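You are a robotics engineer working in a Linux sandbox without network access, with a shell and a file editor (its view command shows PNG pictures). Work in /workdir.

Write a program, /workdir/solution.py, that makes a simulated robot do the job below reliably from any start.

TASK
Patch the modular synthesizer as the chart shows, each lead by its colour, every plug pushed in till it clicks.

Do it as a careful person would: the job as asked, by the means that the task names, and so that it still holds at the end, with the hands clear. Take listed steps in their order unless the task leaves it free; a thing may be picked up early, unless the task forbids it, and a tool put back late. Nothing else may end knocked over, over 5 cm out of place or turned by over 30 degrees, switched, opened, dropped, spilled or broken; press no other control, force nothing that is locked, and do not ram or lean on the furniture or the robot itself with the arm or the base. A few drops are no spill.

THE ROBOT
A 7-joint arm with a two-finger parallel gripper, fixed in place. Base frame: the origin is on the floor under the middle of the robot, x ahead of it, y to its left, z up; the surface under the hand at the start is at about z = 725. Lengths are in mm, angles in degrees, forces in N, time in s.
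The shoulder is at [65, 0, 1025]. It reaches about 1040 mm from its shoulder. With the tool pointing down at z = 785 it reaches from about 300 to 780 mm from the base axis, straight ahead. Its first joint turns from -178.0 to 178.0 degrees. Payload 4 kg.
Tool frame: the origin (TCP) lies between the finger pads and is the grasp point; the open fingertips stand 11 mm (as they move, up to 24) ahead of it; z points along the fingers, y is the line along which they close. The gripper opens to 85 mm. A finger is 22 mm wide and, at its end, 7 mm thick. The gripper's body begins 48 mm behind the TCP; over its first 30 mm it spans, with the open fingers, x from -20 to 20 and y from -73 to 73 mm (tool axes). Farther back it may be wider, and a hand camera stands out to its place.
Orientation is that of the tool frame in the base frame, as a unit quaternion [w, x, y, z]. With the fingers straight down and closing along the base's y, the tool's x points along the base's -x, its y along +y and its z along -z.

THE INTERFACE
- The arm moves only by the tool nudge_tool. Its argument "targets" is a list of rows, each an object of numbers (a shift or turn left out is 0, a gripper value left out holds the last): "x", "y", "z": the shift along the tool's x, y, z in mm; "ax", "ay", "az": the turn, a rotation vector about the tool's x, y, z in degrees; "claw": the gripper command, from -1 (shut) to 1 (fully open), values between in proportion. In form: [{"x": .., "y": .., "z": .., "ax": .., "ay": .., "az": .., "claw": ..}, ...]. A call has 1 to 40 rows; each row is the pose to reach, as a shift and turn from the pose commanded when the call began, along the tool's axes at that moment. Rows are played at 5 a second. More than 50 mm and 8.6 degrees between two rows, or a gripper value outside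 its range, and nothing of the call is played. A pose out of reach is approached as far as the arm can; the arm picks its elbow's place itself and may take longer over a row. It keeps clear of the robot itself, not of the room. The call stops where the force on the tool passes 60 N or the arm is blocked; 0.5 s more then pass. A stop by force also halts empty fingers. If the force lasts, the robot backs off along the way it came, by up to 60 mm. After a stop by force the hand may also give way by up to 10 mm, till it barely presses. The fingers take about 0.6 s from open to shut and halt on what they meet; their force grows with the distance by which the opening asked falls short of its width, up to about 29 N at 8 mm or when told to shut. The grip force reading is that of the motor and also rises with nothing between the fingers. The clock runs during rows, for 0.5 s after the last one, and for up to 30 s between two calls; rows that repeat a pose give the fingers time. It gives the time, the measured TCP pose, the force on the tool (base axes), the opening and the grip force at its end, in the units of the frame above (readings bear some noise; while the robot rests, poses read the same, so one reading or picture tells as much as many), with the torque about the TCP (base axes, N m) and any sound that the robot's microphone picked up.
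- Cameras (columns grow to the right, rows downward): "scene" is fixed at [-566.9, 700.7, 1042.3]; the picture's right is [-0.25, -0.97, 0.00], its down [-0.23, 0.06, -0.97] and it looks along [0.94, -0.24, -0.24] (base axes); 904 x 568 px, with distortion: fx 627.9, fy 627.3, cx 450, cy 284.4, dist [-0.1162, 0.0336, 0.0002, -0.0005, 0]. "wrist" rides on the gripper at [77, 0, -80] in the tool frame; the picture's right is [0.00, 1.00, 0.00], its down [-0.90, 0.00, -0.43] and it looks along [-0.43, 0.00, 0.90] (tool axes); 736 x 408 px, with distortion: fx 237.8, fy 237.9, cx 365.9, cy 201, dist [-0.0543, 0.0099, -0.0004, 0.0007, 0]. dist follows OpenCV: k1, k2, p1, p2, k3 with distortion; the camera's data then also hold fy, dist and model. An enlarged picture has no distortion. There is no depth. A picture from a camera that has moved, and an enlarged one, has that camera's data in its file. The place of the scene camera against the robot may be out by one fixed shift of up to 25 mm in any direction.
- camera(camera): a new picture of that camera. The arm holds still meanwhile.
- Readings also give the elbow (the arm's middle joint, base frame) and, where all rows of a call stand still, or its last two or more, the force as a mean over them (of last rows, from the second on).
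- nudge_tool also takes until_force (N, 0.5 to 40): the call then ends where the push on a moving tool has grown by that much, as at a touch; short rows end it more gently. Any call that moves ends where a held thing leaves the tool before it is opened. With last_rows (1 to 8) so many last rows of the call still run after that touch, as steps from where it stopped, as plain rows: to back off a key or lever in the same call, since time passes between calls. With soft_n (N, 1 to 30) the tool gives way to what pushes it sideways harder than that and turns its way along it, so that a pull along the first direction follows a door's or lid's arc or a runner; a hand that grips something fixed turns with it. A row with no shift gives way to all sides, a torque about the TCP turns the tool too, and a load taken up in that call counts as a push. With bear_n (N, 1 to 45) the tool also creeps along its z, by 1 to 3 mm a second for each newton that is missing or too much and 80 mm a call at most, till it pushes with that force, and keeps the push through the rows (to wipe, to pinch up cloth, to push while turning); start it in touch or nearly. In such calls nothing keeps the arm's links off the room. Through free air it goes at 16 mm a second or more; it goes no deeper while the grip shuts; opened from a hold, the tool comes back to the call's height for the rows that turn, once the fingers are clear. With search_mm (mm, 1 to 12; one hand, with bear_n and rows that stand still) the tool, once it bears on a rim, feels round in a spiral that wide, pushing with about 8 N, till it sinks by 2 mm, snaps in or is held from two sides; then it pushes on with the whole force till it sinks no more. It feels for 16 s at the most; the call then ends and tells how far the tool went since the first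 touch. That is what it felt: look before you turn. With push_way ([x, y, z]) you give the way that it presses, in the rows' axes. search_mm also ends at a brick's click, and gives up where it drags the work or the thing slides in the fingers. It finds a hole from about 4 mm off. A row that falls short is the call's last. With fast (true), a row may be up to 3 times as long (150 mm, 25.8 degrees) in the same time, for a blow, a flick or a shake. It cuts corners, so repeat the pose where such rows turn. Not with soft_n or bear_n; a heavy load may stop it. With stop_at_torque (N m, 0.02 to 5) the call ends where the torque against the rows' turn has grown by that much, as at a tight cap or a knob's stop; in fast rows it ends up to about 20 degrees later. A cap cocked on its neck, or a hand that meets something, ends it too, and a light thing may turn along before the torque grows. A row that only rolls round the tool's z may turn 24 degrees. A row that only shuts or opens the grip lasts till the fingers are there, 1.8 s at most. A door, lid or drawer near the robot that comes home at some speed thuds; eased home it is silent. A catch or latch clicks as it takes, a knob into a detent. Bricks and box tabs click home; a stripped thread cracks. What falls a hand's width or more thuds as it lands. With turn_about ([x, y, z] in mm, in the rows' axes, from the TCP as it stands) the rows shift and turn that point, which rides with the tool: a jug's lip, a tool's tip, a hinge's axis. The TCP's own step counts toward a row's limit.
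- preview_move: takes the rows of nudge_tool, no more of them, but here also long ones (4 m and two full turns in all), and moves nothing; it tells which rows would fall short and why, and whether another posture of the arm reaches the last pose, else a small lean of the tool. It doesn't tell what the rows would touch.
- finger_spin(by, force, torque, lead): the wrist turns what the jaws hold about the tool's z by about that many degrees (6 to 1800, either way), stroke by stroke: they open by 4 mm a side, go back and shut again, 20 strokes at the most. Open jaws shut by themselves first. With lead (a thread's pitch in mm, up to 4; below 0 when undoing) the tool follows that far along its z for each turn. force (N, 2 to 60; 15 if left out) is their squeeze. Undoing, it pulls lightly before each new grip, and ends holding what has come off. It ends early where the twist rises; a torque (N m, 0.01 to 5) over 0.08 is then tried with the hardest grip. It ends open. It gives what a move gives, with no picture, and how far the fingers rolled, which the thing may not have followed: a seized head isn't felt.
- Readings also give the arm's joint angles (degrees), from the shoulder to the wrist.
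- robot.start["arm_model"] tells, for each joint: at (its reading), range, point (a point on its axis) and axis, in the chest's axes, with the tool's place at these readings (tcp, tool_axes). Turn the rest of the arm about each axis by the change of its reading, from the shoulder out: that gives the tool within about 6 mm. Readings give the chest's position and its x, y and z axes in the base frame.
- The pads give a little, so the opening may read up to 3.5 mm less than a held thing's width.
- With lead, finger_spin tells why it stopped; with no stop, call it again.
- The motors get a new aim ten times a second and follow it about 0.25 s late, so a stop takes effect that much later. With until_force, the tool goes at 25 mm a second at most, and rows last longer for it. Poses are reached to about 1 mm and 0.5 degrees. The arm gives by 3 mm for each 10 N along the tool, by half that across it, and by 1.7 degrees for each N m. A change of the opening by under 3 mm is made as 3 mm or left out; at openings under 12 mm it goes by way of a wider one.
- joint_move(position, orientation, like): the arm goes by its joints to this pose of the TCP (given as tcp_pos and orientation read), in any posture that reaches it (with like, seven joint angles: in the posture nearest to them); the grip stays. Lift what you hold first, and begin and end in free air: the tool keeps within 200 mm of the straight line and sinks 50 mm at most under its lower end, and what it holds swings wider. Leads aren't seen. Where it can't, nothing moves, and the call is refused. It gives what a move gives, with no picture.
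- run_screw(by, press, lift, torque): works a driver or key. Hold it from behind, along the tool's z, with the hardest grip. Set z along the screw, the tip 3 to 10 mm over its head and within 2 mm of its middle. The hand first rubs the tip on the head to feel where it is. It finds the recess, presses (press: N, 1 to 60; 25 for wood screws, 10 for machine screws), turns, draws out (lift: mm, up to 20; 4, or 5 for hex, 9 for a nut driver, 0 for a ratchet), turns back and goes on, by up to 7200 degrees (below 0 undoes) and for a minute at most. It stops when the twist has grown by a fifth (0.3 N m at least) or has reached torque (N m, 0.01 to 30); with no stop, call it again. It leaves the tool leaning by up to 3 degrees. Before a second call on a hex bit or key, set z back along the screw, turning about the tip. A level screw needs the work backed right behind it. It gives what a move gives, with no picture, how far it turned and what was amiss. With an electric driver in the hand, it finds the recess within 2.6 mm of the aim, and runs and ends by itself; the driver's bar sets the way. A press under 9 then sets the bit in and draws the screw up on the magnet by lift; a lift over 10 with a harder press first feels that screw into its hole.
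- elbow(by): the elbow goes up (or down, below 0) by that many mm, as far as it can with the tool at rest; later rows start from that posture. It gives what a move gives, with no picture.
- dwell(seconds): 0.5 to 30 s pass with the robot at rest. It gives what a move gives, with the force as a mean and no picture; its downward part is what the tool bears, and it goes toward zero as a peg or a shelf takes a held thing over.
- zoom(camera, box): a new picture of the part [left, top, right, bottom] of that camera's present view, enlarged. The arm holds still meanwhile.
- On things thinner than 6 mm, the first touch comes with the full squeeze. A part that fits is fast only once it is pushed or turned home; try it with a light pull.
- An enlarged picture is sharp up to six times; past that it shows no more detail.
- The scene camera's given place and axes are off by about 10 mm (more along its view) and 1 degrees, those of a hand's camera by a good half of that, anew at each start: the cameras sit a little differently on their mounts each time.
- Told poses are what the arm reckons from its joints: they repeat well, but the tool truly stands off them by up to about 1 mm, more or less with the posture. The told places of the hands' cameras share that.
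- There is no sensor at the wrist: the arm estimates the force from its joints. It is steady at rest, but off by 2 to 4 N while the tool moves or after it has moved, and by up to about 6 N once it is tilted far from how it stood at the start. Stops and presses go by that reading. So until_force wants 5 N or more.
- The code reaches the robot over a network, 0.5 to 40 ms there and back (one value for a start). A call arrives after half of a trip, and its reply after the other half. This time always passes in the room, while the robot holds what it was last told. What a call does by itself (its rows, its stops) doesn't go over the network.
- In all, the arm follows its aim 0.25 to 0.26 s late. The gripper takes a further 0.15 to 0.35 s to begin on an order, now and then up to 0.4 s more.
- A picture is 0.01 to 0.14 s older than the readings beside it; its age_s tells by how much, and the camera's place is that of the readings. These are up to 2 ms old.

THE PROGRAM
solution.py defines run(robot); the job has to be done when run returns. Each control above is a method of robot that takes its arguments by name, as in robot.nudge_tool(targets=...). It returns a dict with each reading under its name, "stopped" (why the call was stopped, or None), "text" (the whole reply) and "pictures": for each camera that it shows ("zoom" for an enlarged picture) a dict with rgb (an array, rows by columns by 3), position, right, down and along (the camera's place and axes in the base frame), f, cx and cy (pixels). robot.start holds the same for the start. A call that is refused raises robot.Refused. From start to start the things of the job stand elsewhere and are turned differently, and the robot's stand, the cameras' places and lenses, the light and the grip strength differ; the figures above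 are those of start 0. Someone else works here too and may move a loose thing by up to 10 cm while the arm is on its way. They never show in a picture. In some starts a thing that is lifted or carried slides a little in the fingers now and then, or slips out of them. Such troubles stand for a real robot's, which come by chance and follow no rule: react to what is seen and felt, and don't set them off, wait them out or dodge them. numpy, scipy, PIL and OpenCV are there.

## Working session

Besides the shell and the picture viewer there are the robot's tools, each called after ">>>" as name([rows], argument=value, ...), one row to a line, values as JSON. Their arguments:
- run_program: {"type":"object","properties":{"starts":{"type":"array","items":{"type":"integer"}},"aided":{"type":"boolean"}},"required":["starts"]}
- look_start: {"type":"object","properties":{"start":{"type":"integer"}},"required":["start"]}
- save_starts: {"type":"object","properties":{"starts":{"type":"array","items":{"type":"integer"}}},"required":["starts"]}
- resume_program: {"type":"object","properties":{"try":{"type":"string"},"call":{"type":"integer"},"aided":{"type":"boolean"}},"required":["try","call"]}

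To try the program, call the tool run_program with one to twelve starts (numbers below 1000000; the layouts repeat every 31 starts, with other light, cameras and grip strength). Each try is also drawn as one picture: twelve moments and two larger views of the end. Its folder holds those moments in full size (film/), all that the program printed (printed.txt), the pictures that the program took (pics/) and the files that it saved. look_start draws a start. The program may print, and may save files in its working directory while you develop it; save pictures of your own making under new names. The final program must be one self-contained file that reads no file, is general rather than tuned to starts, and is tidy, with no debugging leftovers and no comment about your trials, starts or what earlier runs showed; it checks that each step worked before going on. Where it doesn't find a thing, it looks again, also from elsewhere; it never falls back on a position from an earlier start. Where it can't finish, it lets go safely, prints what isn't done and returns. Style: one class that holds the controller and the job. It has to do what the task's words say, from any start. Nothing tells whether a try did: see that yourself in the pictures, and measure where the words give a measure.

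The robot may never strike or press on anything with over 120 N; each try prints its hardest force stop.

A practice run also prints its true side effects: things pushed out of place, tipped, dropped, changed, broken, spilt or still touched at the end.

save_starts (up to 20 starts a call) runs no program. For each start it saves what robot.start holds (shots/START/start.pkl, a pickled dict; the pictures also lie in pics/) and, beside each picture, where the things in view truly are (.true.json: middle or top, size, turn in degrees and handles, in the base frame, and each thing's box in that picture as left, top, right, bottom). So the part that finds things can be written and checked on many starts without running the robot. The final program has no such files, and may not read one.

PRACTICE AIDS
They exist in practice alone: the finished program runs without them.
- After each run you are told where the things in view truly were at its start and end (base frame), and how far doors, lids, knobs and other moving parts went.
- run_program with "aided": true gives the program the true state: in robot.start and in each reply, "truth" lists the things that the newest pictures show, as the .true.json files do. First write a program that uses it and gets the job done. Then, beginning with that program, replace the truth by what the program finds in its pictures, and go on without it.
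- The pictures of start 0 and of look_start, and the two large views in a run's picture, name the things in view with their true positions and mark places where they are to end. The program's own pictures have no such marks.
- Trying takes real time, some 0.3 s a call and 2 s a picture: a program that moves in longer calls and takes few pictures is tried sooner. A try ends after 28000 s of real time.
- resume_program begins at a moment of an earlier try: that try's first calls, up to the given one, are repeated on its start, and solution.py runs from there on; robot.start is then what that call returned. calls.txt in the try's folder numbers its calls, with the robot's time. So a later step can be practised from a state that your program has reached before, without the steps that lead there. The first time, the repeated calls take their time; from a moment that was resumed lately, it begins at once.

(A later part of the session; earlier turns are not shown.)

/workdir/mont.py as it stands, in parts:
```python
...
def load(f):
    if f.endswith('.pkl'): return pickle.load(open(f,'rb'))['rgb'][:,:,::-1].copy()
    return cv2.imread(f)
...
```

View /workdir/runs/012_start0/film.png

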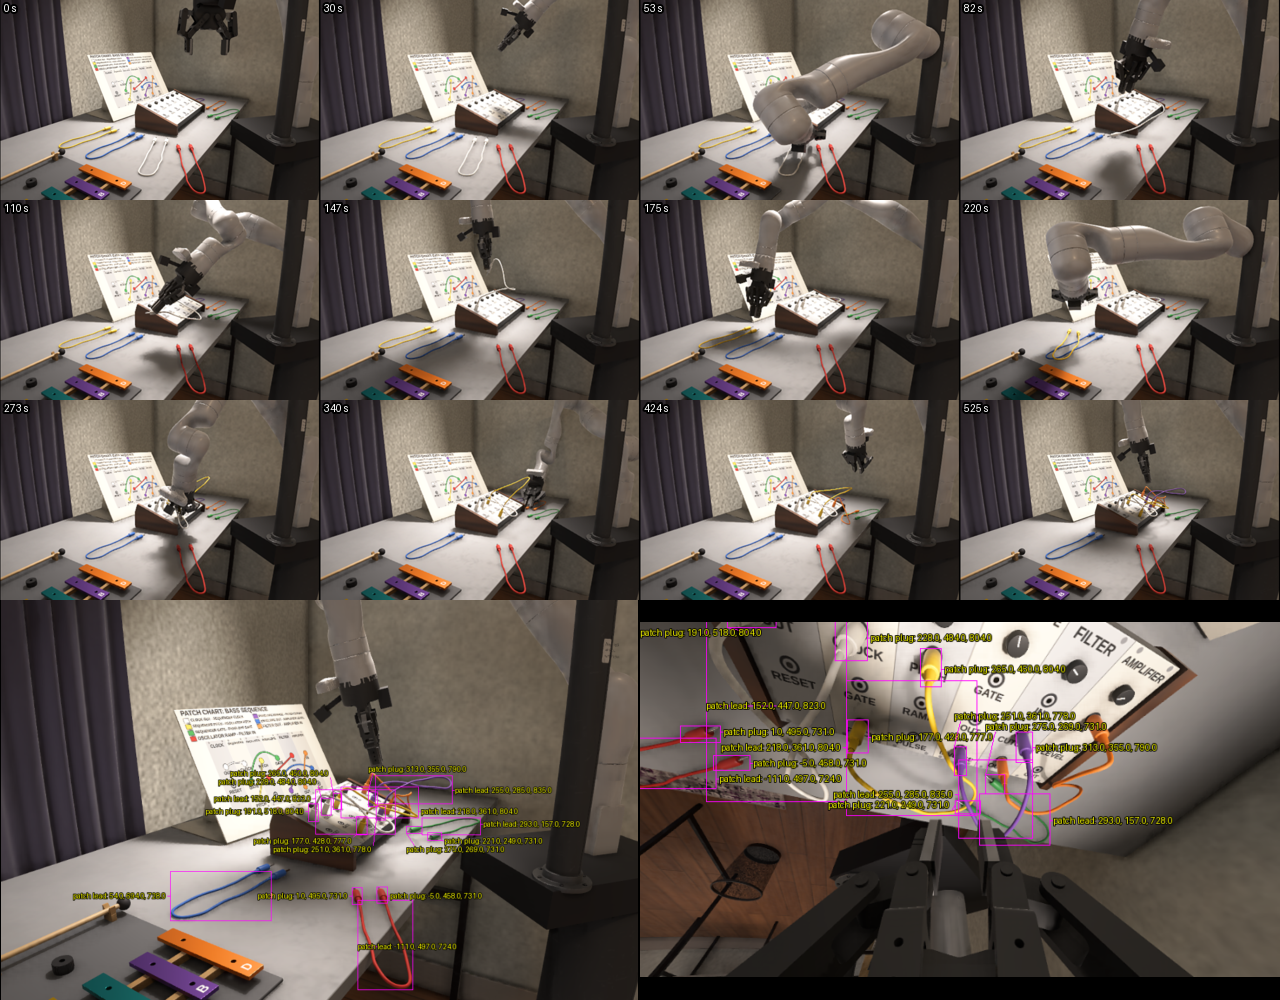

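```bash
cd /workdir && cat > lg.sh <<'E'
#!/bin/bash
# short log
grep -vE '^[0-9]+ (went|panel|elbow|chart|at grasp|costs \(\) )|as much as was asked' runs/$1/log.txt | grep -vE ' push .*None| above | carry ' | cut -c1-${2:-170}
E
chmod +x lg.sh; ./lg.sh 012_start2 | grep -v "in sight.*()$"; echo; ./lg.sh 012_start12| grep -v "in sight.*()$"
```

```text
35 ===== white ((0 0) (1 0)) 42.70
40 in sight white (0.60 0.58 0.37 0.36 0.35) ((0.80 True [-212.8 -84.1 5.8] [1.00 -0.05 0.00]) (0.79 True [-210.8 -46.4 5.9] [1.00 -0.05 0.00]))
40 costs (135.98 80.34) (0.51 0.00)
41 plan 80.34 30 [71 79 36 66 -2 92 -140] (0 0) 80.00 62.79 [12 37 0 101 -9 51 -17]
43 hover [0.88 0.79] 0.88 [-211.6 -46.0 6.1] [1.00 -0.05 0.00] [72 75 37 62 -0 99 -138]
46 shut 12.10 30.90
48 held 0.67 tip [8.2 -0.2 46.0] angle 29.62 -0.01 was [8.5 -0.0 46.0] 29.93
53 held 0.59 tip [8.1 -0.1 46.2] angle 29.34 0.22 was [8.2 -0.2 46.0] 29.62
54 touch [-0.1 0.4 -5.3] [1.9 -1.1 -2.7] None
57 push [-0.2 0.5 -13.4] [1.5 -2.1 12.2] snap
59 INSERTED white (0 0) [2 38 -15 100 2 51 -27] 73.00
61 ===== white ((1 0)) 74.70
65 in sight white (0.61 0.37 0.37 0.35 0.34) ((0.75 True [-152.9 -84.8 6.2] [-0.94 -0.35 0.00]))
65 costs (165.00) (0.15)
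66 TURN ROUND 75.58 120 [54 45 -0 118 37 42 21]
68 hover [0.72 0.74] 0.41 [-153.8 -84.3 9.1] [-0.89 -0.37 -0.27] [35 42 -31 115 48 63 10]
71 shut 12.10 30.80
73 held 0.52 tip [24.1 0.1 14.3] angle 119.38 0.04 was [24.1 0.0 14.2] 119.76
74 set down 49.91 [-298.1 -161.5 31.3] [-0.85 -0.53 0.00]
80 ===== white ((1 0)) 99.80
84 in sight white (0.51 0.33 0.31 0.30 0.30) ((0.71 True [-268.8 -144.9 6.2] [-0.91 -0.41 0.00]))
84 costs (99.89) (0.15)
85 plan 84.89 30 [1 64 0 127 102 -57 17] (1 0) 100.00 88.32 [13 37 0 100 3 54 -8]
88 hover [0.03 0.72] 0.03 [-269.6 -144.9 6.0] [-0.92 -0.40 0.00] [138 -72 132 130 -15 23 137]
89 ===== white ((1 0)) 110.50
94 in sight white (0.56 0.36 0.34 0.34 0.31) ((0.72 True [-260.6 -147.7 6.0] [-0.87 -0.49 0.00]))
94 costs (153.23) (0.47)
95    preview 20 would fall short: row 2 (row 2: the arm would meet the robot's body; short by 6.0 mm and 19.0 degrees; another posture of the arm reaches the last pose)
96    preview 20 would fall short: row 1, 2 (row 1: the arm would meet the robot's body; short by 1.0 mm and 4.0 degrees; another posture of the arm reaches the last pose
97    preview 19 would fall short: row 2 (row 2: the arm would meet the robot's body; short by 6.0 mm and 19.0 degrees; another posture of the arm reaches the last pose)
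98    preview 19 would fall short: row 2 (row 2: the arm would meet the robot's body; short by 6.0 mm and 16.0 degrees; another posture of the arm reaches the last pose)
99    preview 19 would fall short: row 1, 2 (row 1: the arm would meet the robot's body; short by 1.0 mm and 4.0 degrees; another posture of the arm reaches the last pose
100 plan 120.97 40 [7 56 -0 129 103 -49 11] (1 0) 100.00 93.81 [12 43 -0 89 2 68 -7]
101    move ended None 195.95 [-3.6 0.3 1.1] [160 10 93 135 29 38 -24]
102 ===== white ((1 0)) 122.00
106 in sight white (0.59 0.35 0.34 0.33 0.30) ((0.72 True [-260.9 -147.7 6.0] [-0.87 -0.49 0.00]))
106 costs (154.16) (0.47)
107    preview 20 would fall short: row 1, 2 (row 1: the arm would meet the robot's body; short by 1.0 mm and 3.0 degrees; another posture of the arm reaches the last pos
108    preview 20 would fall short: row 1, 2, 3, 4, 5 (row 1: the arm would meet the robot's body; short by 1.0 mm and 4.0 degrees; another posture of the arm reaches the
109    preview 20 would fall short: row 2 (row 2: the arm would meet the robot's body; short by 5.0 mm and 16.0 degrees; another posture of the arm reaches the last pose)
110    preview 19 would fall short: row 1, 2 (row 1: the arm would meet the robot's body; short by 1.0 mm and 3.0 degrees; another posture of the arm reaches the last pos
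111    preview 19 would fall short: row 1, 2, 3, 4, 5 (row 1: the arm would meet the robot's body; short by 1.0 mm and 4.0 degrees; another posture of the arm reaches the
112    preview 20 would fall short: row 1, 2 (row 1: the arm would meet the robot's body; short by 1.0 mm and 4.0 degrees; another posture of the arm reaches the last pos
113    preview 23 would fall short: row 2 (row 2: the arm would meet the robot's body; short by 5.0 mm and 16.0 degrees; another posture of the arm reaches the last pose)
114    preview 23 would fall short: row 1, 2 (row 1: the arm would meet the robot's body; short by 1.0 mm and 4.0 degrees; another posture of the arm reaches the last pos
115    preview 23 would fall short: row 1, 2 (row 1: the arm would meet the robot's body; short by 1.0 mm and 3.0 degrees; another posture of the arm reaches the last pos
116    preview 23 would fall short: row 1, 2, 3, 4, 5 (row 1: the arm would meet the robot's body; short by 1.0 mm and 4.0 degrees; another posture of the arm reaches the
117    preview 8 would fall short: row 2 (row 2: the arm would meet the robot's body; short by 5.0 mm and 3.0 degrees; another posture of the arm reaches the last pose)
118    preview 8 would fall short: row 2 (row 2: the arm would meet the robot's body; short by 11.0 mm and 6.0 degrees; another posture of the arm reaches the last pose)
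119 TURN ROUND 52.15 -75 [37 38 0 130 -57 18 -44]
122 hover [0.71 0.76] 0.48 [-260.6 -147.5 8.1] [-0.86 -0.48 -0.16] [74 38 55 130 -66 51 -33]
125 shut 12.10 30.70
127 held 0.52 tip [-25.1 -0.0 27.7] angle -74.83 -0.16 was [-25.2 -0.0 27.5] -74.93
128 set down 36.21 [-315.4 -71.1 27.1] [-0.85 -0.53 -0.00]
133 ===== yellow ((1 2) (2 0)) 149.50
139 in sight yellow (0.70 0.66) ((0.84 True [-273.0 162.6 5.9] [0.97 -0.24 0.00]) (0.83 True [-282.1 125.8 5.9] [0.97 -0.24 0.00]))
139 costs (150.00 150.00) (0.00 0.00)
140 TURN ROUND 42.12 -75 [32 65 -0 54 10 73 37]
142 hover [0.90 0.84] 0.90 [-273.4 162.6 6.2] [0.97 -0.24 0.00] [35 62 6 51 5 79 41]
145 shut 12.10 30.40
147 held 0.66 tip [-25.0 -0.3 27.0] angle -75.10 -0.10 was [-24.8 0.0 27.1] -74.97
148 set down 37.04 [-260.4 112.5 26.8] [0.85 0.53 0.00]
153 ===== yellow ((1 2) (2 0)) 177.00
159 in sight yellow (0.65 0.40 0.36) ((0.79 True [-272.3 119.1 6.0] [0.75 0.66 0.00]))
159 costs (71.74) (0.00)
160 plan 71.74 35 [57 68 -0 75 -125 -72 36] (1 2) 50.00 4.82 [-7 34 0 122 -34 39 -1]
163 hover [0.81 0.79] 0.81 [-273.1 119.2 6.1] [0.75 0.66 0.00] [43 69 -34 74 -104 -95 31]
166 shut 3.30 27.90
169 ===== yellow ((1 2) (2 0)) 196.00
176 in sight yellow (0.65 0.40 0.38) ((0.82 False [-253.0 126.3 7.0] [0.94 0.31 -0.13]) (0.80 True [-266.4 137.0 6.0] [0.65 0.76 0.00]))
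176 costs (66.16 67.23) (0.00 0.00)
179 confirm [0.78 0.82] [-253.2 126.3 6.5] [0.95 0.31 -0.09]
181 plan 64.52 30 [50 79 0 46 41 94 -134] (1 2) 40.00 1.11 [-9 32 0 129 -48 31 5]
183 hover [0.83 0.78 0.82] 0.71 [-253.8 126.5 6.9] [0.95 0.31 -0.11] [53 76 5 42 36 98 -128]
187 ===== yellow ((1 2) (2 0)) 218.60
193 in sight yellow (0.61 0.38 0.36) ((0.79 False [-253.0 126.6 10.4] [0.89 0.28 0.37]))
193 costs (150.00) (0.00)
196 confirm [0.84 0.81] [-252.7 126.6 6.9] [0.95 0.29 -0.11]
197 plan 62.55 30 [49 78 -0 46 40 94 -134] (1 2) 40.00 2.61 [-9 32 0 129 -48 31 5]
199 hover [0.85 0.84 0.81] 0.71 [-253.7 126.6 7.2] [0.95 0.29 -0.12] [52 76 4 41 36 99 -128]
203 ===== yellow ((1 2) (2 0)) 235.50
208 in sight yellow (0.56 0.49 0.40) ((0.78 True [-265.9 137.7 6.0] [0.67 0.74 0.00]) (0.81 False [-253.0 126.9 8.4] [0.92 0.28 0.27]))
208 costs (66.38 129.45) (0.00 0.00)
209 plan 66.38 30 [74 74 31 80 36 53 -132] (1 2) 60.00 0.03 [-1 32 0 123 -26 35 -6]
211 hover [0.78 0.78] 0.78 [-266.5 137.5 5.9] [0.67 0.74 0.00] [64 64 7 81 56 69 -142]
214 shut 4.40 27.20
217 ===== orange ((4 2) (5 0)) 248.80
231 in sight orange (0.59 0.53 0.37) ((0.77 True [255.1 -86.1 6.0] [-0.95 0.30 0.00]))
231 costs (150.00) (0.00)
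232 TURN ROUND 40.14 -75 [-55 41 -0 115 -22 34 -35]
235 hover [0.82 0.77] 0.82 [253.3 -85.5 6.3] [-0.95 0.30 0.00] [-35 37 30 114 -38 50 -20]
238 shut 12.10 30.70
240 held 0.75 tip [-25.3 0.5 28.0] angle -75.21 0.75 was [-25.4 -0.0 28.0] -75.18
241 set down 32.38 [227.1 -78.7 27.7] [-0.53 0.85 0.00]
246 ===== orange ((4 2) (5 0)) 279.90
252 in sight orange (0.64 0.63 0.50 0.49 0.48) ((0.87 True [261.5 -48.6 5.8] [-0.68 0.73 0.00]) (0.81 True [224.3 -74.5 5.8] [-0.59 0.81 0.00]))
252 costs (74.08 54.35) (0.00 0.00)
253 plan 54.35 30 [-85 63 0 117 119 -60 -1] (4 2) 120.00 4.43 [2 32 0 123 24 36 2]
256 hover [0.88 0.82] 0.88 [224.1 -75.1 5.9] [-0.59 0.81 0.00] [44 -97 101 118 45 52 74]
259 shut 12.10 30.90
261 held 0.69 tip [8.3 -0.4 47.1] angle 29.89 -0.30 was [8.3 0.0 47.0] 29.95
267 held 0.70 tip [8.5 -0.4 47.2] angle 30.03 -0.19 was [8.3 -0.4 47.1] 29.89
268 touch [0.1 -0.2 -6.0] [0.3 -2.9 -1.9] None
270 push [-0.3 -0.5 -12.9] [0.2 -2.1 8.6] snap
272 INSERTED orange (4 2) [45 58 79 122 -53 60 78] 318.10
274 ===== orange ((5 0)) 320.00
279 in sight orange (0.68 0.50 0.48 0.47 0.47) ((0.78 True [224.2 -97.9 5.8] [0.84 0.55 0.00]))
279 costs (150.00) (0.00)
280 TURN ROUND 45.83 90 [-41 36 -0 129 0 15 -19]
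282 hover [0.74 0.77] 0.74 [224.2 -97.7 6.3] [0.84 0.55 0.00] [-16 30 33 128 -31 30 14]
285 shut 12.10 31.10
287 held 0.61 tip [26.3 0.1 20.3] angle 90.17 0.02 was [26.8 0.0 20.5] 89.99
288 set down 40.70 [319.7 -46.8 27.4] [0.98 -0.22 -0.00]
293 ===== orange ((5 0)) 346.50
297 in sight orange (0.65 0.43 0.41 0.40 0.39) ((0.81 True [307.4 -50.9 5.8] [0.88 0.48 0.00]))
297 costs (150.00) (0.00)
298 plan 159.77 45 [-14 55 0 142 -52 -56 3] (5 0) 0.00 60.06 [-50 49 0 103 -46 66 0]
300 hover [0.87 0.82] 0.87 [306.9 -50.7 5.8] [0.88 0.48 0.00] [34 65 65 145 23 -24 -79]
303 shut 11.70 31.20
305 held 0.68 tip [12.5 -0.5 47.2] angle 44.76 -0.86 was [12.5 -0.0 47.1] 44.90
311 held 0.77 tip [12.8 -0.2 47.5] angle 44.67 -0.52 was [12.5 -0.5 47.2] 44.76
312 touch [-0.3 -0.3 -7.7] [-1.3 -2.1 5.9] None
314 push [-0.0 -0.1 -14.5] [1.2 -2.2 12.7] snap
316 INSERTED orange (5 0) [-83 75 -72 96 -152 -63 117] 378.00
318 ===== purple ((3 2) (4 1)) 379.90
325 in sight purple (0.58 0.56) ((0.70 True [212.9 90.2 5.8] [-1.00 0.03 0.00]) (0.73 True [213.9 128.1 5.7] [-1.00 0.03 0.00]))
325 costs (89.67 102.31) (0.00 0.00)
326 plan 89.67 45 [-58 70 -26 67 -10 76 133] (4 1) 150.00 8.45 [19 42 0 113 41 54 -2]
328 hover [0.78 0.72] 0.74 [212.8 90.0 5.6] [-1.00 0.03 0.00] [-70 78 -60 62 20 85 112]
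331 shut 12.10 31.20
333 held 0.64 tip [14.4 -0.3 43.9] angle 45.00 -0.09 was [14.6 0.0 43.9] 45.08
339 held 0.71 tip [14.3 -0.3 43.8] angle 44.99 -0.24 was [14.4 -0.3 43.9] 45.00
340 touch [0.3 -0.2 -6.9] [2.1 -2.2 3.5] None
341 push [0.5 -0.1 -13.0] [1.7 -1.8 8.6] snap
343 INSERTED purple (4 1) [34 43 22 113 27 48 13] 419.10
345 ===== purple ((3 2)) 420.90
349 in sight purple (0.60) ((0.68 True [181.3 81.8 5.8] [0.02 1.00 0.00]))
349 costs (150.00) (0.00)
349 NO PLAN
353 in sight purple (0.61) ((0.75 True [180.9 81.6 6.0] [0.02 1.00 0.00]))
353 costs (150.00) (0.00)
353 NO PLAN
357 in sight purple (0.58) ((0.74 False [181.7 82.2 5.6] [0.01 1.00 -0.06]))
357 costs (157.50) (0.07)
360 confirm [0.77 0.74] [181.7 81.7 6.9] [0.00 1.00 -0.07]
360 NO PLAN
383 ===== purple ((3 2)) 450.80
387 in sight purple (0.55) ((0.56 False [181.8 78.1 6.7] [-0.03 0.96 -0.28]))
387 costs (152.50) (0.03)
390 confirm [0.67 0.54] [181.5 81.7 6.1] [0.00 1.00 -0.07]
390 NO PLAN
397 in sight purple (0.57) ((0.71 True [181.6 82.2 5.8] [0.02 1.00 0.00]))
397 costs (163.75) (0.14)
397 NO PLAN
401 in sight purple (0.51) ((0.51 False [220.3 -121.9 13.9] [0.55 -0.51 -0.66]))
401 costs (67.64) (0.00)
404 confirm [0.16 0.40] [195.0 -103.8 44.9] [-0.17 -0.90 0.40]
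408 in sight purple (0.58) ((0.73 True [181.2 81.9 6.1] [0.02 1.00 0.00]))
408 costs (153.75) (0.04)
408 NO PLAN
424 ===== purple ((3 2)) 492.40
432 in sight purple (0.51) ((0.51 False [220.3 -121.8 14.0] [0.55 -0.52 -0.65]))
432 costs (68.32) (0.00)
435 confirm [0.02 0.46] [221.0 -120.6 12.6] [-0.58 0.57 0.59]
444 in sight purple (0.61) ((0.69 True [181.4 81.9 5.9] [0.02 1.00 0.00]))
444 costs (162.50) (0.12)
444 NO PLAN
457 in sight purple (0.60) ((0.74 True [181.5 81.9 6.1] [0.02 1.00 0.00]))
457 costs (150.00) (0.00)
457 NO PLAN

33 ===== white ((0 0) (1 0)) 42.10
38 in sight white (0.62 0.54 0.34 0.34 0.31) ((0.80 False [-226.2 -103.9 2.2] [1.00 0.00 0.03]) (0.73 True [-224.9 -65.3 5.8] [1.00 0.01 0.00]))
38 costs (126.61 90.92) (0.00 0.00)
39 plan 90.92 40 [0 82 -0 34 31 104 -143] (0 0) 0.00 20.55 [-54 47 0 103 -74 43 -16]
42 hover [0.80 0.74] 0.79 [-225.3 -65.8 5.7] [1.00 0.01 0.00] [8 82 34 26 3 110 -130]
45 shut 12.00 30.00
47 held 0.66 tip [13.7 -0.1 44.3] angle 39.91 0.12 was [13.5 0.0 44.0] 40.04
53 held 0.59 tip [13.6 -0.1 44.3] angle 39.90 0.21 was [13.7 -0.1 44.3] 39.91
54 touch [-0.2 -0.2 -6.0] [-2.7 -1.2 -2.7] None
58    move ended None 15.35 [-9.4 8.2 18.4] [-69 49 -22 102 -59 31 -24]
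63 on shoulder 11.70
68 on shoulder 11.70
71 FAILED white (0 0) [-58 42 -14 104 -55 26 -37] 89.00
73 ===== white ((0 0) (1 0)) 90.70
81 in sight white (0.53 0.34 0.34 0.34 0.31) ((0.78 False [-199.6 -95.9 10.2] [0.35 -0.88 -0.31]))
81 costs (102.33) (0.00)
84 confirm [0.69 0.78] [-199.3 -96.1 8.3] [0.35 -0.89 -0.28]
85 plan 107.68 40 [-20 74 -13 43 13 100 154] (0 0) 250.00 32.65 [-6 52 0 120 117 55 1]
87 hover [0.76 0.69 0.78] 0.59 [-199.6 -96.0 8.5] [0.35 -0.88 -0.30] [-24 78 -40 33 35 112 146]
91 ===== white ((0 0) (1 0)) 108.40
99 in sight white (0.61 0.37 0.33 0.32) ((0.78 False [-199.4 -95.9 10.1] [0.35 -0.88 -0.32]))
99 costs (92.26) (0.00)
102 confirm [0.68 0.78] [-199.6 -96.1 8.2] [0.35 -0.89 -0.28]
103 plan 103.91 40 [-16 74 0 42 3 100 159] (0 0) 250.00 32.46 [-6 52 0 120 117 55 1]
105 hover [0.75 0.67 0.78] 0.59 [-199.5 -96.0 8.4] [0.35 -0.89 -0.30] [-20 73 -17 36 16 108 153]
108 shut 12.00 29.60
110 held 0.71 tip [13.5 -0.4 44.8] angle 40.03 -0.83 was [13.7 0.0 44.9] 40.11
115 held 0.68 tip [9.9 0.3 42.7] angle 38.62 -0.70 was [13.5 -0.4 44.8] 40.03
117 touch [-5.3 6.6 17.9] [-0.9 2.2 5.6] None
118 held 0.60 tip [9.9 0.1 42.8] angle 38.56 -0.17 was [9.9 0.3 42.7] 38.62
120 held 0.59 tip [9.7 -0.3 42.8] angle 38.48 -0.69 was [9.9 0.1 42.8] 38.56
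122 touch [-5.3 4.7 17.6] [-0.0 0.6 5.8] None
123 held 0.63 tip [9.9 -0.0 43.0] angle 38.50 -0.45 was [9.7 -0.3 42.8] 38.48
125 held 0.66 tip [9.6 -0.1 42.8] angle 38.46 -0.73 was [9.9 -0.0 43.0] 38.50
127 touch [-4.0 6.5 17.2] [-1.2 1.0 6.0] None
128 held 0.62 tip [9.6 0.2 42.9] angle 38.39 -0.47 was [9.6 -0.1 42.8] 38.46
130 held 0.62 tip [9.5 -0.1 42.8] angle 38.45 -0.40 was [9.6 0.2 42.9] 38.39
132 touch [-4.3 6.0 17.7] [-1.2 3.1 7.0] None
133 held 0.61 tip [7.5 -0.1 43.6] angle 35.72 -0.77 was [9.5 -0.1 42.8] 38.45
135 held 0.65 tip [7.6 -0.2 43.6] angle 35.88 -0.80 was [7.5 -0.1 43.6] 35.72
137 touch [-1.8 7.0 17.9] [-0.0 3.8 4.7] None
138 held 0.39 tip [7.6 0.1 43.6] angle 35.94 -0.65 was [7.6 -0.2 43.6] 35.88
139 NOT ENTERED 12.00
141 set down 60.52 [-222.9 -63.9 25.5] [-0.08 1.00 0.00]
148 ===== white ((0 0) (1 0)) 168.90
156 in sight white (0.44 0.38 0.34 0.32 0.31) ((0.68 False [-211.2 -65.4 4.4] [-0.97 -0.15 0.17]))
156 costs (150.00) (0.00)
159 confirm [0.71 0.64] [-211.5 -65.4 5.6] [-0.98 -0.17 -0.01]
160 TURN ROUND 38.69 90 [-18 50 -0 89 1 41 68]
162 hover [0.55 0.71 0.64] 0.52 [-211.5 -65.6 5.8] [-0.99 -0.17 0.00] [-27 46 -14 86 14 50 58]
165 shut 11.70 29.30
167 held 0.62 tip [26.7 0.2 17.8] angle 90.30 -0.24 was [26.7 0.0 17.9] 90.06
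168 set down 27.14 [-287.6 -74.6 25.0] [-0.90 0.43 -0.00]
173 ===== white ((0 0) (1 0)) 194.30
181 in sight white (0.57 0.36 0.30 0.30 0.29) ((0.75 True [-287.9 -75.2 5.9] [-0.89 0.45 0.00]))
181 costs (57.18) (0.00)
182 plan 57.18 30 [-34 64 0 126 44 -66 7] (0 0) 100.00 36.55 [-30 58 -0 54 2 79 -10]
184 hover [0.72 0.76] 0.71 [-287.3 -75.6 5.8] [-0.89 0.45 0.00] [-36 56 2 131 49 -66 5]
187 shut 12.00 30.20
189 held 0.52 tip [8.4 0.3 45.6] angle 29.91 -0.23 was [8.6 0.0 45.7] 30.05
193 held 0.45 tip [16.3 0.2 39.0] angle 47.02 -0.65 was [8.4 0.3 45.6] 29.91
195 touch [-5.1 3.8 13.6] [2.7 3.8 4.4] None
196 held 0.53 tip [14.7 -0.0 38.8] angle 46.43 -1.46 was [16.3 0.2 39.0] 47.02
198 held 0.53 tip [14.6 0.4 38.7] angle 46.50 -0.86 was [14.7 -0.0 38.8] 46.43
200 touch [-1.9 4.3 16.2] [2.3 1.3 5.8] None
201 held 0.59 tip [14.5 0.7 38.7] angle 46.43 -0.44 was [14.6 0.4 38.7] 46.50
203 held 0.50 tip [14.6 0.8 38.7] angle 46.53 -0.02 was [14.5 0.7 38.7] 46.43
205 touch [0.9 3.4 15.3] [4.2 2.4 5.1] None
206 held 0.55 tip [14.5 0.9 38.6] angle 46.50 -0.03 was [14.6 0.8 38.7] 46.53
208 held 0.53 tip [14.7 0.8 38.8] angle 46.52 -0.13 was [14.5 0.9 38.6] 46.50
210 touch [0.9 4.4 14.2] [2.9 1.4 2.3] None
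211 held 0.52 tip [14.8 0.8 38.8] angle 46.50 -0.15 was [14.7 0.8 38.8] 46.52
213 held 0.48 tip [14.4 0.5 38.6] angle 46.42 -0.42 was [14.8 0.8 38.8] 46.50
215 touch [1.3 1.8 14.1] [3.1 3.2 2.2] None
216 held 0.46 tip [14.7 0.7 38.8] angle 46.43 -0.23 was [14.4 0.5 38.6] 46.42
217 NOT ENTERED 12.00
219 set down 62.48 [-195.6 -64.3 22.5] [0.18 0.98 0.00]
226 ===== yellow ((1 2) (2 0)) 247.40
232 in sight yellow (0.71 0.67) ((0.83 True [-216.4 150.7 5.9] [0.87 0.50 0.00]) (0.82 True [-235.3 183.6 5.8] [0.87 0.50 0.00]))
232 costs (72.34 111.67) (0.00 0.00)
233 plan 72.34 35 [-6 92 0 12 54 90 -113] (1 2) 40.00 1.90 [-52 46 -0 94 -35 50 -18]
235 hover [0.91 0.83] 0.90 [-216.7 150.3 5.8] [0.87 0.50 0.00] [0 87 32 16 21 90 -109]
238 shut 12.00 29.80
240 held 0.73 tip [11.0 0.2 46.5] angle 35.26 0.18 was [11.0 0.0 46.3] 35.35
244 held 0.72 tip [10.8 0.0 46.4] angle 35.15 0.38 was [11.0 0.2 46.5] 35.26
245 touch [-0.1 -0.5 -6.1] [-1.0 -1.0 -1.8] None
248 push [-0.2 -0.1 -13.9] [1.2 -2.9 13.0] snap
250 INSERTED yellow (1 2) [-58 47 -9 94 -27 49 -24] 279.50
252 ===== yellow ((2 0)) 281.20
256 in sight yellow (0.65) ((0.69 True [-219.4 71.0 6.1] [-0.10 0.99 0.00]))
256 costs (174.21) (0.51)
257 plan 122.96 40 [-7 58 0 104 -63 -42 39] (2 0) 100.00 9.23 [-39 64 0 44 3 93 -2]
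259 hover [0.25 0.74] 0.27 [-219.4 72.6 11.2] [-0.10 0.99 0.09] [29 64 52 109 -12 -7 -35]
260 ===== yellow ((2 0)) 290.00
265 in sight yellow (0.67) ((0.75 False [-219.5 74.3 15.7] [-0.09 0.90 0.42]))
265 costs (157.50) (0.07)
269 confirm [0.83 0.84] [-219.4 74.4 16.2] [-0.08 0.78 -0.62]
270 plan 53.68 30 [-4 56 22 82 -1 28 -17] (2 0) 100.00 9.90 [-39 54 0 62 3 74 -2]
272 hover [0.85 0.83 0.84] 0.53 [-219.5 74.1 16.4] [-0.07 0.78 -0.62] [1 52 31 79 -12 36 -8]
275 shut 12.00 29.30
277 held 0.75 tip [7.6 0.6 47.9] angle 29.80 0.25 was [7.5 0.0 47.8] 29.86
281 held 0.73 tip [7.6 0.5 47.9] angle 29.93 0.24 was [7.6 0.6 47.9] 29.80
283 touch [0.0 0.0 -5.2] [0.8 1.1 7.2] None
290 on shoulder 2.90
294 on shoulder 4.70
297    move ended None 15.65 [-7.5 7.1 23.7] [-30 54 28 63 -23 79 6]
302 FAILED yellow (2 0) [-30 54 28 62 -23 80 6] 347.20
304 ===== yellow ((2 0)) 348.90
314 in sight yellow (0.58) ((0.75 False [-24.2 31.7 84.1] [0.01 0.34 -0.94]))
314 costs (15.30) (0.00)
317 confirm [0.64 0.75] [-25.0 32.0 84.7] [-0.00 0.36 -0.93]
318 plan 11.22 30 [-41 53 -0 65 -1 72 -6] (2 0) 90.00 1.45 [-42 54 0 63 -1 73 -7]
320 hover [0.73 0.64 0.75] 0.11 [-25.0 31.7 84.5] [0.00 0.35 -0.94] [-31 57 29 53 -23 84 6]
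324 ===== yellow ((2 0)) 364.10
326    move ended None 15.40 [1.00 -0.40 1.10] [-16 21 34 92 -13 59 3]
330 in sight yellow (0.54 0.45 0.43 0.42 0.41) ((0.60 False [-25.1 28.5 75.5] [0.03 0.90 0.44]))
330 costs (141.26) (0.00)
333 confirm [0.65 0.72] [-25.1 32.3 85.1] [0.01 0.35 -0.94]
334 plan 18.20 30 [-39 53 -0 63 4 73 -2] (2 0) 100.00 1.27 [-39 54 0 62 3 74 -2]
336 hover [0.72 0.64 0.72] 0.12 [-25.2 31.9 85.0] [0.00 0.35 -0.94] [-32 57 19 49 -11 86 6]
339 shut 12.00 29.40
341 held 0.64 tip [8.2 0.0 46.9] angle 29.78 -0.08 was [8.6 0.0 47.0] 30.13
345 held 0.67 tip [8.3 0.4 47.4] angle 29.48 -0.11 was [8.2 0.0 46.9] 29.78
347 touch [0.1 -0.0 -7.5] [1.6 3.6 4.4] None
349 push [0.2 0.2 -14.3] [1.4 -1.8 13.1] snap
351 INSERTED yellow (2 0) [-30 55 20 63 -12 75 7] 392.10
353 ===== orange ((4 2) (5 0)) 393.90
381 in sight orange (0.62 0.57 0.50 0.49 0.47) ((0.80 True [98.1 -118.4 6.0] [-0.79 -0.61 0.00]) (0.83 True [121.5 -148.4 6.0] [-0.79 -0.61 0.00]))
381 costs (128.93 95.22) (0.00 0.00)
382 plan 95.22 40 [-94 73 -38 73 9 85 140] (4 2) 200.00 0.03 [-19 49 0 121 89 49 -12]
385 hover [0.82 0.82] 0.84 [120.8 -148.0 5.6] [-0.79 -0.62 0.00] [-79 64 -4 68 -16 94 160]
388 shut 12.00 29.30
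390 held 0.71 tip [12.0 -0.0 46.1] angle 39.81 -0.09 was [11.6 0.0 45.7] 39.88
395 held 0.76 tip [12.2 0.2 46.3] angle 39.83 -0.31 was [12.0 -0.0 46.1] 39.81
397 touch [0.5 0.3 -7.0] [1.4 2.9 5.4] None
399 push [1.0 0.4 -13.9] [0.8 1.9 15.9] snap
401 INSERTED orange (4 2) [10 56 41 123 74 18 -5] 443.70
403 ===== orange ((5 0)) 445.40
407 in sight orange (0.65 0.59 0.58 0.57 0.56) ((0.69 True [112.7 -97.4 6.0] [0.18 -0.98 0.00]))
407 costs (150.00) (0.00)
408 TURN ROUND 67.23 -105 [-68 39 -10 126 11 1 11]
410 hover [0.41 0.72] 0.45 [112.1 -97.8 10.2] [0.15 -0.90 0.40] [-58 29 6 126 -39 14 60]
411 ===== orange ((5 0)) 458.20
417 in sight orange (0.62 0.59 0.56 0.51 0.47) ((0.86 False [112.5 -98.6 12.1] [0.18 -0.85 -0.49]))
417 costs (105.80) (0.00)
420 confirm [0.75 0.86] [112.3 -99.0 13.2] [0.17 -0.84 -0.51]
421 plan 96.75 40 [-36 57 37 88 -29 67 -132] (5 0) 300.00 7.92 [-81 50 0 127 -125 56 9]
423 hover [0.78 0.75 0.86] 0.49 [112.2 -98.6 13.4] [0.18 -0.85 -0.50] [-30 54 50 88 -33 76 -125]
426 shut 12.00 29.00
428 held 0.64 tip [15.1 0.6 49.6] angle 41.46 0.61 was [11.5 0.0 45.3] 39.84
434 held 0.70 tip [15.9 0.7 49.2] angle 43.82 0.71 was [15.1 0.6 49.6] 41.46
436 touch [0.49 0.04 -0.94] [0.94 0.08 1.04] None
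437 held 0.78 tip [19.6 0.4 44.4] angle 55.64 0.19 was [15.9 0.7 49.2] 43.82
437 missed by [5.1 -3.3 -0.0]
439 held 0.68 tip [16.4 0.4 48.9] angle 45.92 0.49 was [19.6 0.4 44.4] 55.64
441 touch [0.51 -0.64 -1.13] [0.11 -0.63 -0.30] None
442 held 0.76 tip [19.2 0.4 44.7] angle 55.26 0.16 was [16.4 0.4 48.9] 45.92
442 missed by [4.7 -3.5 -0.0]
444 held 0.70 tip [17.0 0.3 47.6] angle 46.32 0.54 was [19.2 0.4 44.7] 55.26
446 touch [-0.6 0.2 -7.8] [-0.8 0.1 7.4] None
448 push [-1.9 1.3 -14.9] [-2.8 -2.8 13.2] snap
450 INSERTED orange (5 0) [-97 55 -13 112 -91 50 4] 504.50
452 ===== purple ((3 2) (4 1)) 506.20
458 in sight purple (0.61 0.60) ((0.71 True [231.0 97.1 6.0] [-0.97 0.23 0.00]) (0.69 True [239.5 134.1 6.0] [-0.97 0.23 0.00]))
458 costs (94.22 125.88) (0.02 0.00)
459 plan 92.49 45 [-86 75 -0 46 -43 80 130] (4 1) 110.00 42.04 [-44 61 -0 56 12 88 9]
461 hover [0.86 0.73] 0.84 [232.5 96.7 5.7] [-0.97 0.23 0.00] [-98 76 -36 44 -8 79 115]
464 shut 12.00 29.20
466 held 0.63 tip [14.3 0.4 43.7] angle 44.88 -0.02 was [14.6 0.0 43.8] 45.05
472 held 0.72 tip [14.5 -0.2 44.0] angle 44.68 -0.54 was [14.3 0.4 43.7] 44.88
473 touch [-0.0 0.0 -7.5] [2.7 -0.7 4.1] None
475 push [-0.2 0.7 -14.5] [2.1 0.9 13.1] snap
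477 INSERTED purple (4 1) [-36 61 18 56 -2 87 16] 541.50
```

```bash
cd /workdir && awk '$1>=48 && $1<=72' runs/012_start12/log.txt | cut -c1-150; awk '$1>=281 && $1<=303' runs/012_start12/log.txt | cut -c1-150;  awk '$1>=85 && $1<=91' runs/012_start12/log.txt | cut -c1-150; awk '$1>=160 && $1<=217' runs/012_start2/log.txt | grep -E "at grasp|ended"| cut -c1-150; for s in 19 20; do ./lg.sh 012_start$s 130| grep -vE "in sight|held|costs|preview|confirm"; done
```

```text
48 elbow [9 78 34 37 3 103 -130] [7 78 26 36 10 104 -132] 1.10 1.18
49 carry 0.00 20.39 23.19 [7 78 26 36 10 104 -132]
53 held 0.59 tip [13.6 -0.1 44.3] angle 39.90 0.21 was [13.7 -0.1 44.3] 39.91
53 above [0.4 0.3 11.7] False [0.00 0.00 0.00] [-0.6 -0.7 1.6]
54    move ended stopped in row 10: the force on the tool changed by as much as was asked; the commanded po 3.58 [1.9 1.9 -2.9] [-68 48 -22 103 -58 30
54 touch [-0.2 -0.2 -6.0] [-2.7 -1.2 -2.7] None
55 push [-0.2 -0.4 -8.2] [0.5 -3.8 9.9] None
56 push [-1.0 -0.1 -9.3] [1.0 -3.6 13.1] None
57 push [-1.2 0.1 -9.6] [3.0 -3.9 17.4] None
58    move ended None 15.35 [-9.4 8.2 18.4] [-69 49 -22 102 -59 31 -24]
58 push [-1.9 -0.1 -10.3] [1.8 -5.3 21.5] None
59 push [-2.5 -0.0 -12.7] [1.6 -4.9 23.0] None
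63 on shoulder 11.70
64 push [0.4 0.6 -18.9] [1.1 -2.8 13.7] None
68 on shoulder 11.70
69 push [0.5 0.4 -19.5] [1.2 -2.3 14.8] None
71 FAILED white (0 0) [-58 42 -14 104 -55 26 -37] 89.00
281 held 0.73 tip [7.6 0.5 47.9] angle 29.93 0.24 was [7.6 0.6 47.9] 29.80
282 above [-0.5 -0.0 8.8] False [0.00 0.00 0.00] [3.6 0.7 0.4]
283 touch [0.0 0.0 -5.2] [0.8 1.1 7.2] None
284 push [0.2 0.2 -9.5] [2.6 -1.6 15.1] None
285 push [0.1 0.2 -10.0] [1.9 -3.1 19.3] None
286 push [0.0 0.6 -11.2] [3.3 -3.5 22.7] None
290 on shoulder 2.90
294 on shoulder 4.70
295 push [-0.6 2.3 -6.7] [-0.4 0.1 16.7] None
296 push [-0.7 2.6 -6.9] [0.7 -0.7 20.5] None
297    move ended None 15.65 [-7.5 7.1 23.7] [-30 54 28 63 -23 79 6]
297 push [-0.6 3.3 -7.2] [1.1 -1.5 25.8] None
298 push [-0.7 3.5 -7.7] [1.6 -1.8 29.6] None
299 push [-1.0 3.4 -8.0] [0.8 -1.6 33.7] None
300 push [-1.3 3.7 -8.6] [0.8 -3.0 39.4] None
302 FAILED yellow (2 0) [-30 54 28 62 -23 80 6] 347.20
85 plan 107.68 40 [-20 74 -13 43 13 100 154] (0 0) 250.00 32.65 [-6 52 0 120 117 55 1]
87 hover [0.76 0.69 0.78] 0.59 [-199.6 -96.0 8.5] [0.35 -0.88 -0.30] [-24 78 -40 33 35 112 146]
89    move ended stopped in row 4: the force on the tool changed by as much as was asked; the commanded pos 7.07 [-1.0 -1.6 3.0] [-27 79 -40 41 36 104
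89 at grasp [-1.8 4.5 -2.1] [-1.0 -1.6 3.0]
91 ===== white ((0 0) (1 0)) 108.40
165 at grasp [0.81 -0.82 -0.55] [-3.5 -0.5 3.3]
185    move ended stopped in row 4: the force on the tool changed by as much as was asked; the commanded pos 12.49 [-3.3 1.4 1.3] [52 77 6 47 36 92 -1
185 at grasp [-4.3 -1.1 10.3] [-3.3 1.4 1.3]
201    move ended stopped in row 4: the force on the tool changed by as much as was asked; the commanded pos 12.74 [-4.2 0.0 2.0] [51 77 5 45 36 93 -1
201 at grasp [-4.9 1.6 9.8] [-4.2 0.0 2.0]
213 at grasp [0.58 0.01 -0.58] [-2.6 -0.1 1.4]
33 ===== white ((0 0) (1 0)) 40.50
39 plan 64.01 30 [8 80 18 52 31 86 -133] (0 0) 80.00 53.81 [-39 56 0 58 -5 76 -7]
42 hover [0.86 0.74] 0.86 [-229.1 -8.3 6.1] [0.99 0.12 0.00] [13 77 28 50 22 90 -126]
45 shut 12.00 27.40
52 touch [-0.5 -0.9 -5.4] [-1.1 1.2 -1.7] None
61 on shoulder 2.80
65 on shoulder 2.80
67 FAILED white (0 0) [-43 54 -10 58 3 78 -12] 80.50
69 ===== white ((0 0) (1 0)) 82.50
81 plan 85.52 40 [-53 48 -0 124 76 -37 36] (0 0) 190.00 1.38 [-11 52 0 93 63 55 18]
83 hover [0.71 0.66 0.56] 0.60 [-175.7 -69.2 8.8] [-0.95 0.12 -0.28] [-40 40 21 129 85 -50 26]
84 ===== white ((0 0) (1 0)) 92.20
96 plan 107.04 45 [-50 46 0 127 66 -35 42] (0 0) 190.00 2.11 [-9 55 0 90 63 61 16]
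98 hover [0.72 0.53 0.67] 0.60 [-175.7 -69.0 8.6] [-0.95 0.13 -0.30] [-74 42 -31 131 61 -14 51]
102 ===== white ((0 0) (1 0)) 110.10
111 TURN ROUND 44.41 120 [-13 56 -0 84 28 61 38]
113 hover [0.47 0.59] 0.45 [-175.3 -68.7 11.5] [-0.98 0.15 0.09] [-19 52 -13 81 36 72 34]
116 shut 0.00 17.90
119 ===== white ((0 0) (1 0)) 126.70
131 plan 88.29 40 [-54 48 0 124 78 -38 36] (0 0) 190.00 0.71 [-11 52 0 93 63 55 18]
133 hover [0.72 0.54 0.68] 0.58 [-176.6 -69.4 8.9] [-0.95 0.11 -0.30] [-36 42 27 129 85 -55 26]
137 ===== yellow ((1 2) (2 0)) 143.00
143 plan 131.65 45 [-10 90 0 11 42 98 -130] (1 2) 30.00 27.19 [-62 57 0 76 -33 72 -12]
145 hover [0.84 0.83] 0.83 [-214.3 123.6 5.7] [1.00 -0.09 0.00] [-3 88 61 11 -17 102 -122]
148 shut 12.00 27.50
158 touch [0.1 0.2 -7.3] [0.8 -0.4 4.3] None
165 on shoulder 5.20
167 push [0.6 0.8 -11.6] [0.3 0.4 13.0] snap
169 INSERTED yellow (1 2) [-48 47 -1 80 -8 63 -6] 185.30
171 ===== yellow ((2 0)) 187.00
181 NO PLAN
185 NO PLAN
195 NO PLAN
216 ===== yellow ((2 0)) 226.40
223 NO PLAN
230 NO PLAN
234 NO PLAN
249 NO PLAN
265 ===== yellow ((2 0)) 272.40
272 NO PLAN
279 NO PLAN
286 NO PLAN
298 NO PLAN
317 ===== yellow ((2 0)) 319.60
324 NO PLAN
335 NO PLAN
349 NO PLAN
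362 ===== orange ((4 2) (5 0)) 354.20
368 TURN ROUND 38.19 -75 [-84 55 -0 79 -9 60 -27]
370 hover [0.80 0.76] 0.80 [226.0 -159.9 6.1] [-0.98 -0.20 0.00] [-75 51 18 76 -22 70 -18]
373 shut 12.00 27.50
376 set down 34.07 [197.7 -130.4 30.6] [-0.93 0.37 -0.00]
381 ===== orange ((4 2) (5 0)) 375.80
387 plan 77.49 40 [-104 78 -30 50 -6 90 133] (4 2) 150.00 2.95 [-37 49 0 92 44 52 20]
390 hover [0.80 0.76] 0.80 [194.5 -131.0 5.7] [-0.99 0.13 0.00] [-102 75 -22 44 -13 99 135]
393 shut 11.60 28.30
402 touch [0.7 -0.2 -4.8] [-1.5 -1.3 8.2] None
404 push [0.8 0.3 -14.1] [-1.7 -1.5 11.6] snap
406 INSERTED orange (4 2) [-31 50 9 91 37 50 26] 408.00
408 ===== orange ((5 0)) 409.90
413 plan 131.79 40 [-57 79 36 51 -21 106 -155] (5 0) 300.00 63.02 [-85 54 0 104 -96 53 -14]
416 hover [0.87 0.79] 0.86 [146.2 -213.1 5.7] [-0.39 -0.92 0.00] [-54 80 54 44 -31 118 -149]
419 shut 12.00 28.10
429 touch [0.1 0.7 -5.1] [-5.0 -0.9 3.9] None
432 push [-0.2 1.8 -15.1] [-3.9 -1.4 10.8] snap
434 INSERTED orange (5 0) [-112 66 -45 95 -42 25 -42] 444.10
436 ===== purple ((3 2) (4 1)) 446.00
446 TURN ROUND 43.36 90 [-66 77 0 23 0 79 100]
448 hover [0.65 0.73 0.71] 0.65 [236.3 93.3 6.3] [-0.95 0.31 0.00] [-68 76 -14 18 14 87 97]
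451 shut 12.00 28.10
454 set down 28.70 [256.3 87.2 27.8] [-0.40 0.92 0.00]
459 ===== purple ((3 2) (4 1)) 479.10
465 plan 77.15 40 [-88 85 -0 27 -50 82 116] (4 1) 130.00 0.81 [-42 56 0 68 27 70 26]
467 hover [0.73 0.69] 0.72 [257.3 88.6 5.7] [-0.77 0.64 0.00] [-98 84 -40 27 -10 80 106]
470 shut 12.00 28.10
478 touch [-0.0 -0.0 -4.2] [-0.5 -0.6 3.2] None
482 push [0.5 0.2 -15.0] [-1.3 -1.3 14.7] snap
484 INSERTED purple (4 1) [-26 60 34 67 -2 68 45] 511.50
486 ===== purple ((3 2)) 513.20
494 plan 58.81 30 [-68 55 0 100 -12 -18 2] (3 2) 110.00 53.70 [-45 49 -0 81 13 58 18]
496 hover [0.67 0.78 0.64] 0.57 [267.7 54.2 8.5] [0.60 0.75 -0.29] [-78 49 -15 102 -40 -18 36]
499 shut 12.00 27.20
507 touch [0.3 0.3 -7.3] [0.4 -0.7 4.5] None
508 push [0.3 0.4 -13.2] [-1.2 -0.1 9.5] snap
510 INSERTED purple (3 2) [-34 50 22 81 -7 58 33] 542.90
35 ===== white ((0 0) (1 0)) 39.50
41 TURN ROUND 41.11 -75 [85 70 -0 41 10 80 41]
43 hover [0.84 0.77] 0.84 [-213.9 -60.6 6.5] [1.00 -0.08 0.00] [82 69 -14 36 22 88 38]
46 shut 12.00 38.20
49 set down 35.76 [-228.2 -78.7 27.8] [0.69 0.72 -0.00]
54 ===== white ((0 0) (1 0)) 60.40
60 plan 54.48 30 [106 85 0 36 52 93 -129] (0 0) 80.00 27.87 [65 71 -0 24 -8 92 -30]
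62 hover [0.87 0.80] 0.85 [-225.9 -74.8 6.1] [0.79 0.61 0.00] [117 84 36 35 19 91 -116]
65 shut 12.00 37.40
73 touch [0.5 0.5 -6.2] [0.3 0.1 -1.9] None
77 push [0.4 0.9 -14.1] [3.2 -2.0 13.6] snap
79 INSERTED white (0 0) [64 72 -1 22 -8 94 -29] 93.10
80    move ended None 37.51 [0.3 0.8 -1.7] [64 75 1 2 -10 110 -31]
81 ===== white ((1 0)) 94.90
82 UNWIND [64 75 1 2 -10 110 -31]
83    move ended None 137.28 [-0.20 -0.20 -1.00] [64 74 6 1 -15 112 -32]
88 NO PLAN
95 NO PLAN
131 NO PLAN
148 ===== white ((1 0)) 150.10
164 plan 88.54 30 [64 50 0 121 36 -35 102] (1 0) 260.00 6.92 [81 48 -0 109 116 36 23]
167 hover [0.27 0.66 0.48] 0.15 [-139.5 -71.8 13.4] [-0.71 -0.08 -0.70] [59 45 -6 130 29 -36 112]
168 ===== white ((1 0)) 172.90
175 NO PLAN
182 NO PLAN
189 NO PLAN
204 NO PLAN
224 NO PLAN
241 ===== yellow ((1 2) (2 0)) 233.50
247 TURN ROUND 87.25 75 [81 82 -0 17 13 62 -85]
249 hover [0.79 0.83] 0.79 [-298.5 140.1 6.0] [0.67 0.74 0.00] [84 72 14 30 -2 59 -82]
252 shut 11.70 37.50
255 set down 29.14 [-257.8 82.3 31.8] [0.24 0.97 -0.00]
260 ===== yellow ((1 2) (2 0)) 258.90
271 plan 94.95 40 [93 88 0 15 46 81 -120] (1 2) 40.00 5.61 [50 54 -0 77 -36 59 -29]
273 hover [0.85 0.82 0.84] 0.75 [-244.4 83.8 6.8] [0.80 0.59 -0.13] [102 81 40 26 6 76 -113]
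276 shut 12.00 37.80
285 touch [-0.3 -0.0 -7.1] [-0.2 -1.4 4.1] None
287 push [-0.4 0.1 -13.9] [1.4 -0.9 11.9] snap
289 INSERTED yellow (1 2) [44 56 -11 75 -26 57 -36] 290.50
291 ===== yellow ((2 0)) 292.40
296 TURN ROUND 52.46 90 [80 74 0 31 11 76 -8]
298 hover [0.80 0.82] 0.73 [-211.9 32.3 6.5] [-0.52 0.85 0.00] [80 71 -4 28 15 82 -9]
302 ===== yellow ((2 0)) 305.30
307 TURN ROUND 52.95 75 [81 61 0 65 18 42 -17]
309 hover [0.81 0.84] 0.78 [-211.6 31.9 6.5] [-0.53 0.85 0.00] [80 56 -3 65 19 47 -17]
313 ===== yellow ((2 0)) 316.30
318 TURN ROUND 52.73 75 [81 61 -0 65 18 42 -17]
320 hover [0.81 0.83] 0.79 [-211.1 32.0 6.4] [-0.52 0.85 0.00] [80 56 -3 65 20 47 -17]
324 ===== orange ((4 2) (5 0)) 327.50
342 plan 82.25 35 [-4 75 -37 73 2 83 132] (4 2) 170.00 10.18 [74 53 0 86 43 59 15]
344 hover [0.81 0.78 0.59] 0.83 [208.0 -183.8 5.9] [-0.91 -0.40 0.00] [-2 72 -34 67 -2 91 133]
347 shut 12.00 37.70
357 touch [0.7 -0.1 -7.4] [0.1 -0.3 3.6] None
359 push [1.1 0.0 -13.9] [-0.7 -4.1 11.9] snap
361 INSERTED orange (4 2) [92 56 32 86 14 50 36] 370.10
363 ===== orange ((5 0)) 372.00
376 TURN ROUND 43.69 -75 [45 51 -0 88 2 56 5]
378 hover [0.74 0.85] 0.31 [161.3 -123.9 11.6] [0.07 -0.91 -0.41] [63 49 32 86 -22 66 26]
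381 shut 12.00 37.20
384 set down 45.31 [154.5 -155.3 28.0] [1.00 0.02 0.00]
390 ===== orange ((5 0)) 405.10
395 plan 90.90 35 [61 70 -25 78 -126 -94 8] (5 0) 0.00 0.39 [26 50 0 87 -54 51 -27]
398 hover [0.21 0.70] 0.21 [133.4 -144.4 6.0] [0.96 -0.29 0.00] [79 63 5 76 32 85 -155]
399 ===== orange ((5 0)) 420.60
407 plan 60.42 30 [73 54 -0 108 -123 -53 5] (5 0) 0.00 4.94 [28 48 -0 89 -52 45 -30]
409 hover [0.87 0.77 0.84] 0.67 [171.3 -148.2 8.4] [0.96 0.03 -0.29] [84 47 14 110 43 50 -162]
412 shut 12.00 38.30
421 touch [-0.6 -0.4 -5.8] [-0.6 1.8 -3.8] None
424 push [-0.7 -0.4 -13.9] [-0.3 -2.0 8.9] snap
426 INSERTED orange (5 0) [21 49 -12 88 -42 42 -36] 456.70
428 ===== purple ((3 2) (4 1)) 458.40
434 TURN ROUND 41.54 -75 [29 64 -0 57 -12 69 -46]
436 hover [0.78 0.72] 0.78 [245.5 20.7 6.2] [-0.92 -0.39 0.00] [29 60 2 54 -14 76 -46]
439 shut 12.00 38.10
442 set down 37.36 [227.8 30.6 28.6] [-0.72 0.69 -0.00]
447 ===== purple ((3 2) (4 1)) 483.70
453 plan 66.37 35 [11 64 0 89 104 -57 -28] (4 1) 130.00 4.17 [62 60 0 56 18 80 12]
456 hover [0.76 0.76] 0.74 [224.0 34.8 5.6] [-0.82 0.57 0.00] [28 62 33 92 90 -83 -28]
459 shut 11.70 37.60
467 touch [0.6 -0.1 -4.5] [-1.03 -1.11 1.36] None
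470 push [0.0 0.5 -14.0] [-0.4 -2.1 9.8] snap
472 INSERTED purple (4 1) [71 61 22 55 -0 79 22] 520.80
```

```bash
cd /workdir && sed -n '79,84p' runs/012_start0/calls.txt | cut -c1-400; sed -n '79,83p' runs/012_start20/calls.txt | cut -c1-400; python3 - <<'E'
import cv2,numpy as np,pickle
ims=[cv2.resize(cv2.imread(f'/workdir/shots/{s}/pics/000_scene.png'),(452,284)) for s in range(0,31,2)]
cv2.imwrite('/workdir/m.jpg',np.vstack([np.hstack(ims[i:i+4]) for i in range(0,16,4)]))
d=pickle.load(open('/workdir/shots/0/start.pkl','rb'))
print(d.keys()); print(d['text'][:1500])
E
```

```text
79 97.6 s zoom
80 97.7 s preview_move
81 101.7 s nudge_tool
82 102.4 s nudge_tool
83 103.3 s preview_move
84 110.3 s nudge_tool
79 93.1 s nudge_tool
80 94.9 s nudge_tool
81 94.9 s zoom
82 95.8 s elbow
83 101.4 s nudge_tool
dict_keys(['stopped', 'text', 't', 'tcp_pos', 'orientation', 'wrist_force', 'ft_torque', 'opening', 'finger_force', 'joint angles', 'elbow', 'chest position', 'chest axes', 'pictures', 'arm_model'])
t: 0.0
tcp_pos: [-74.5, 454.7, 1017.0]
orientation: [0.0, 0.001, 1.0, 0.0]
wrist_force: [0.0, 0.0, 0.0]
ft_torque: [0.0, 0.0, 0.0]
opening: 85.3
finger_force: 0.1
joint angles: [94.1, 25.3, -18.9, 80.8, 8.3, 75.2, 66.5]
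elbow: [53.0, 178.1, 1405.9]
chest position: [0.1, 0.0, 1024.9]
chest axes: [[1.0, -0.0002, 0.0], [0.0002, 1.0, 0.0], [0.0, 0.0, 1.0]]
```

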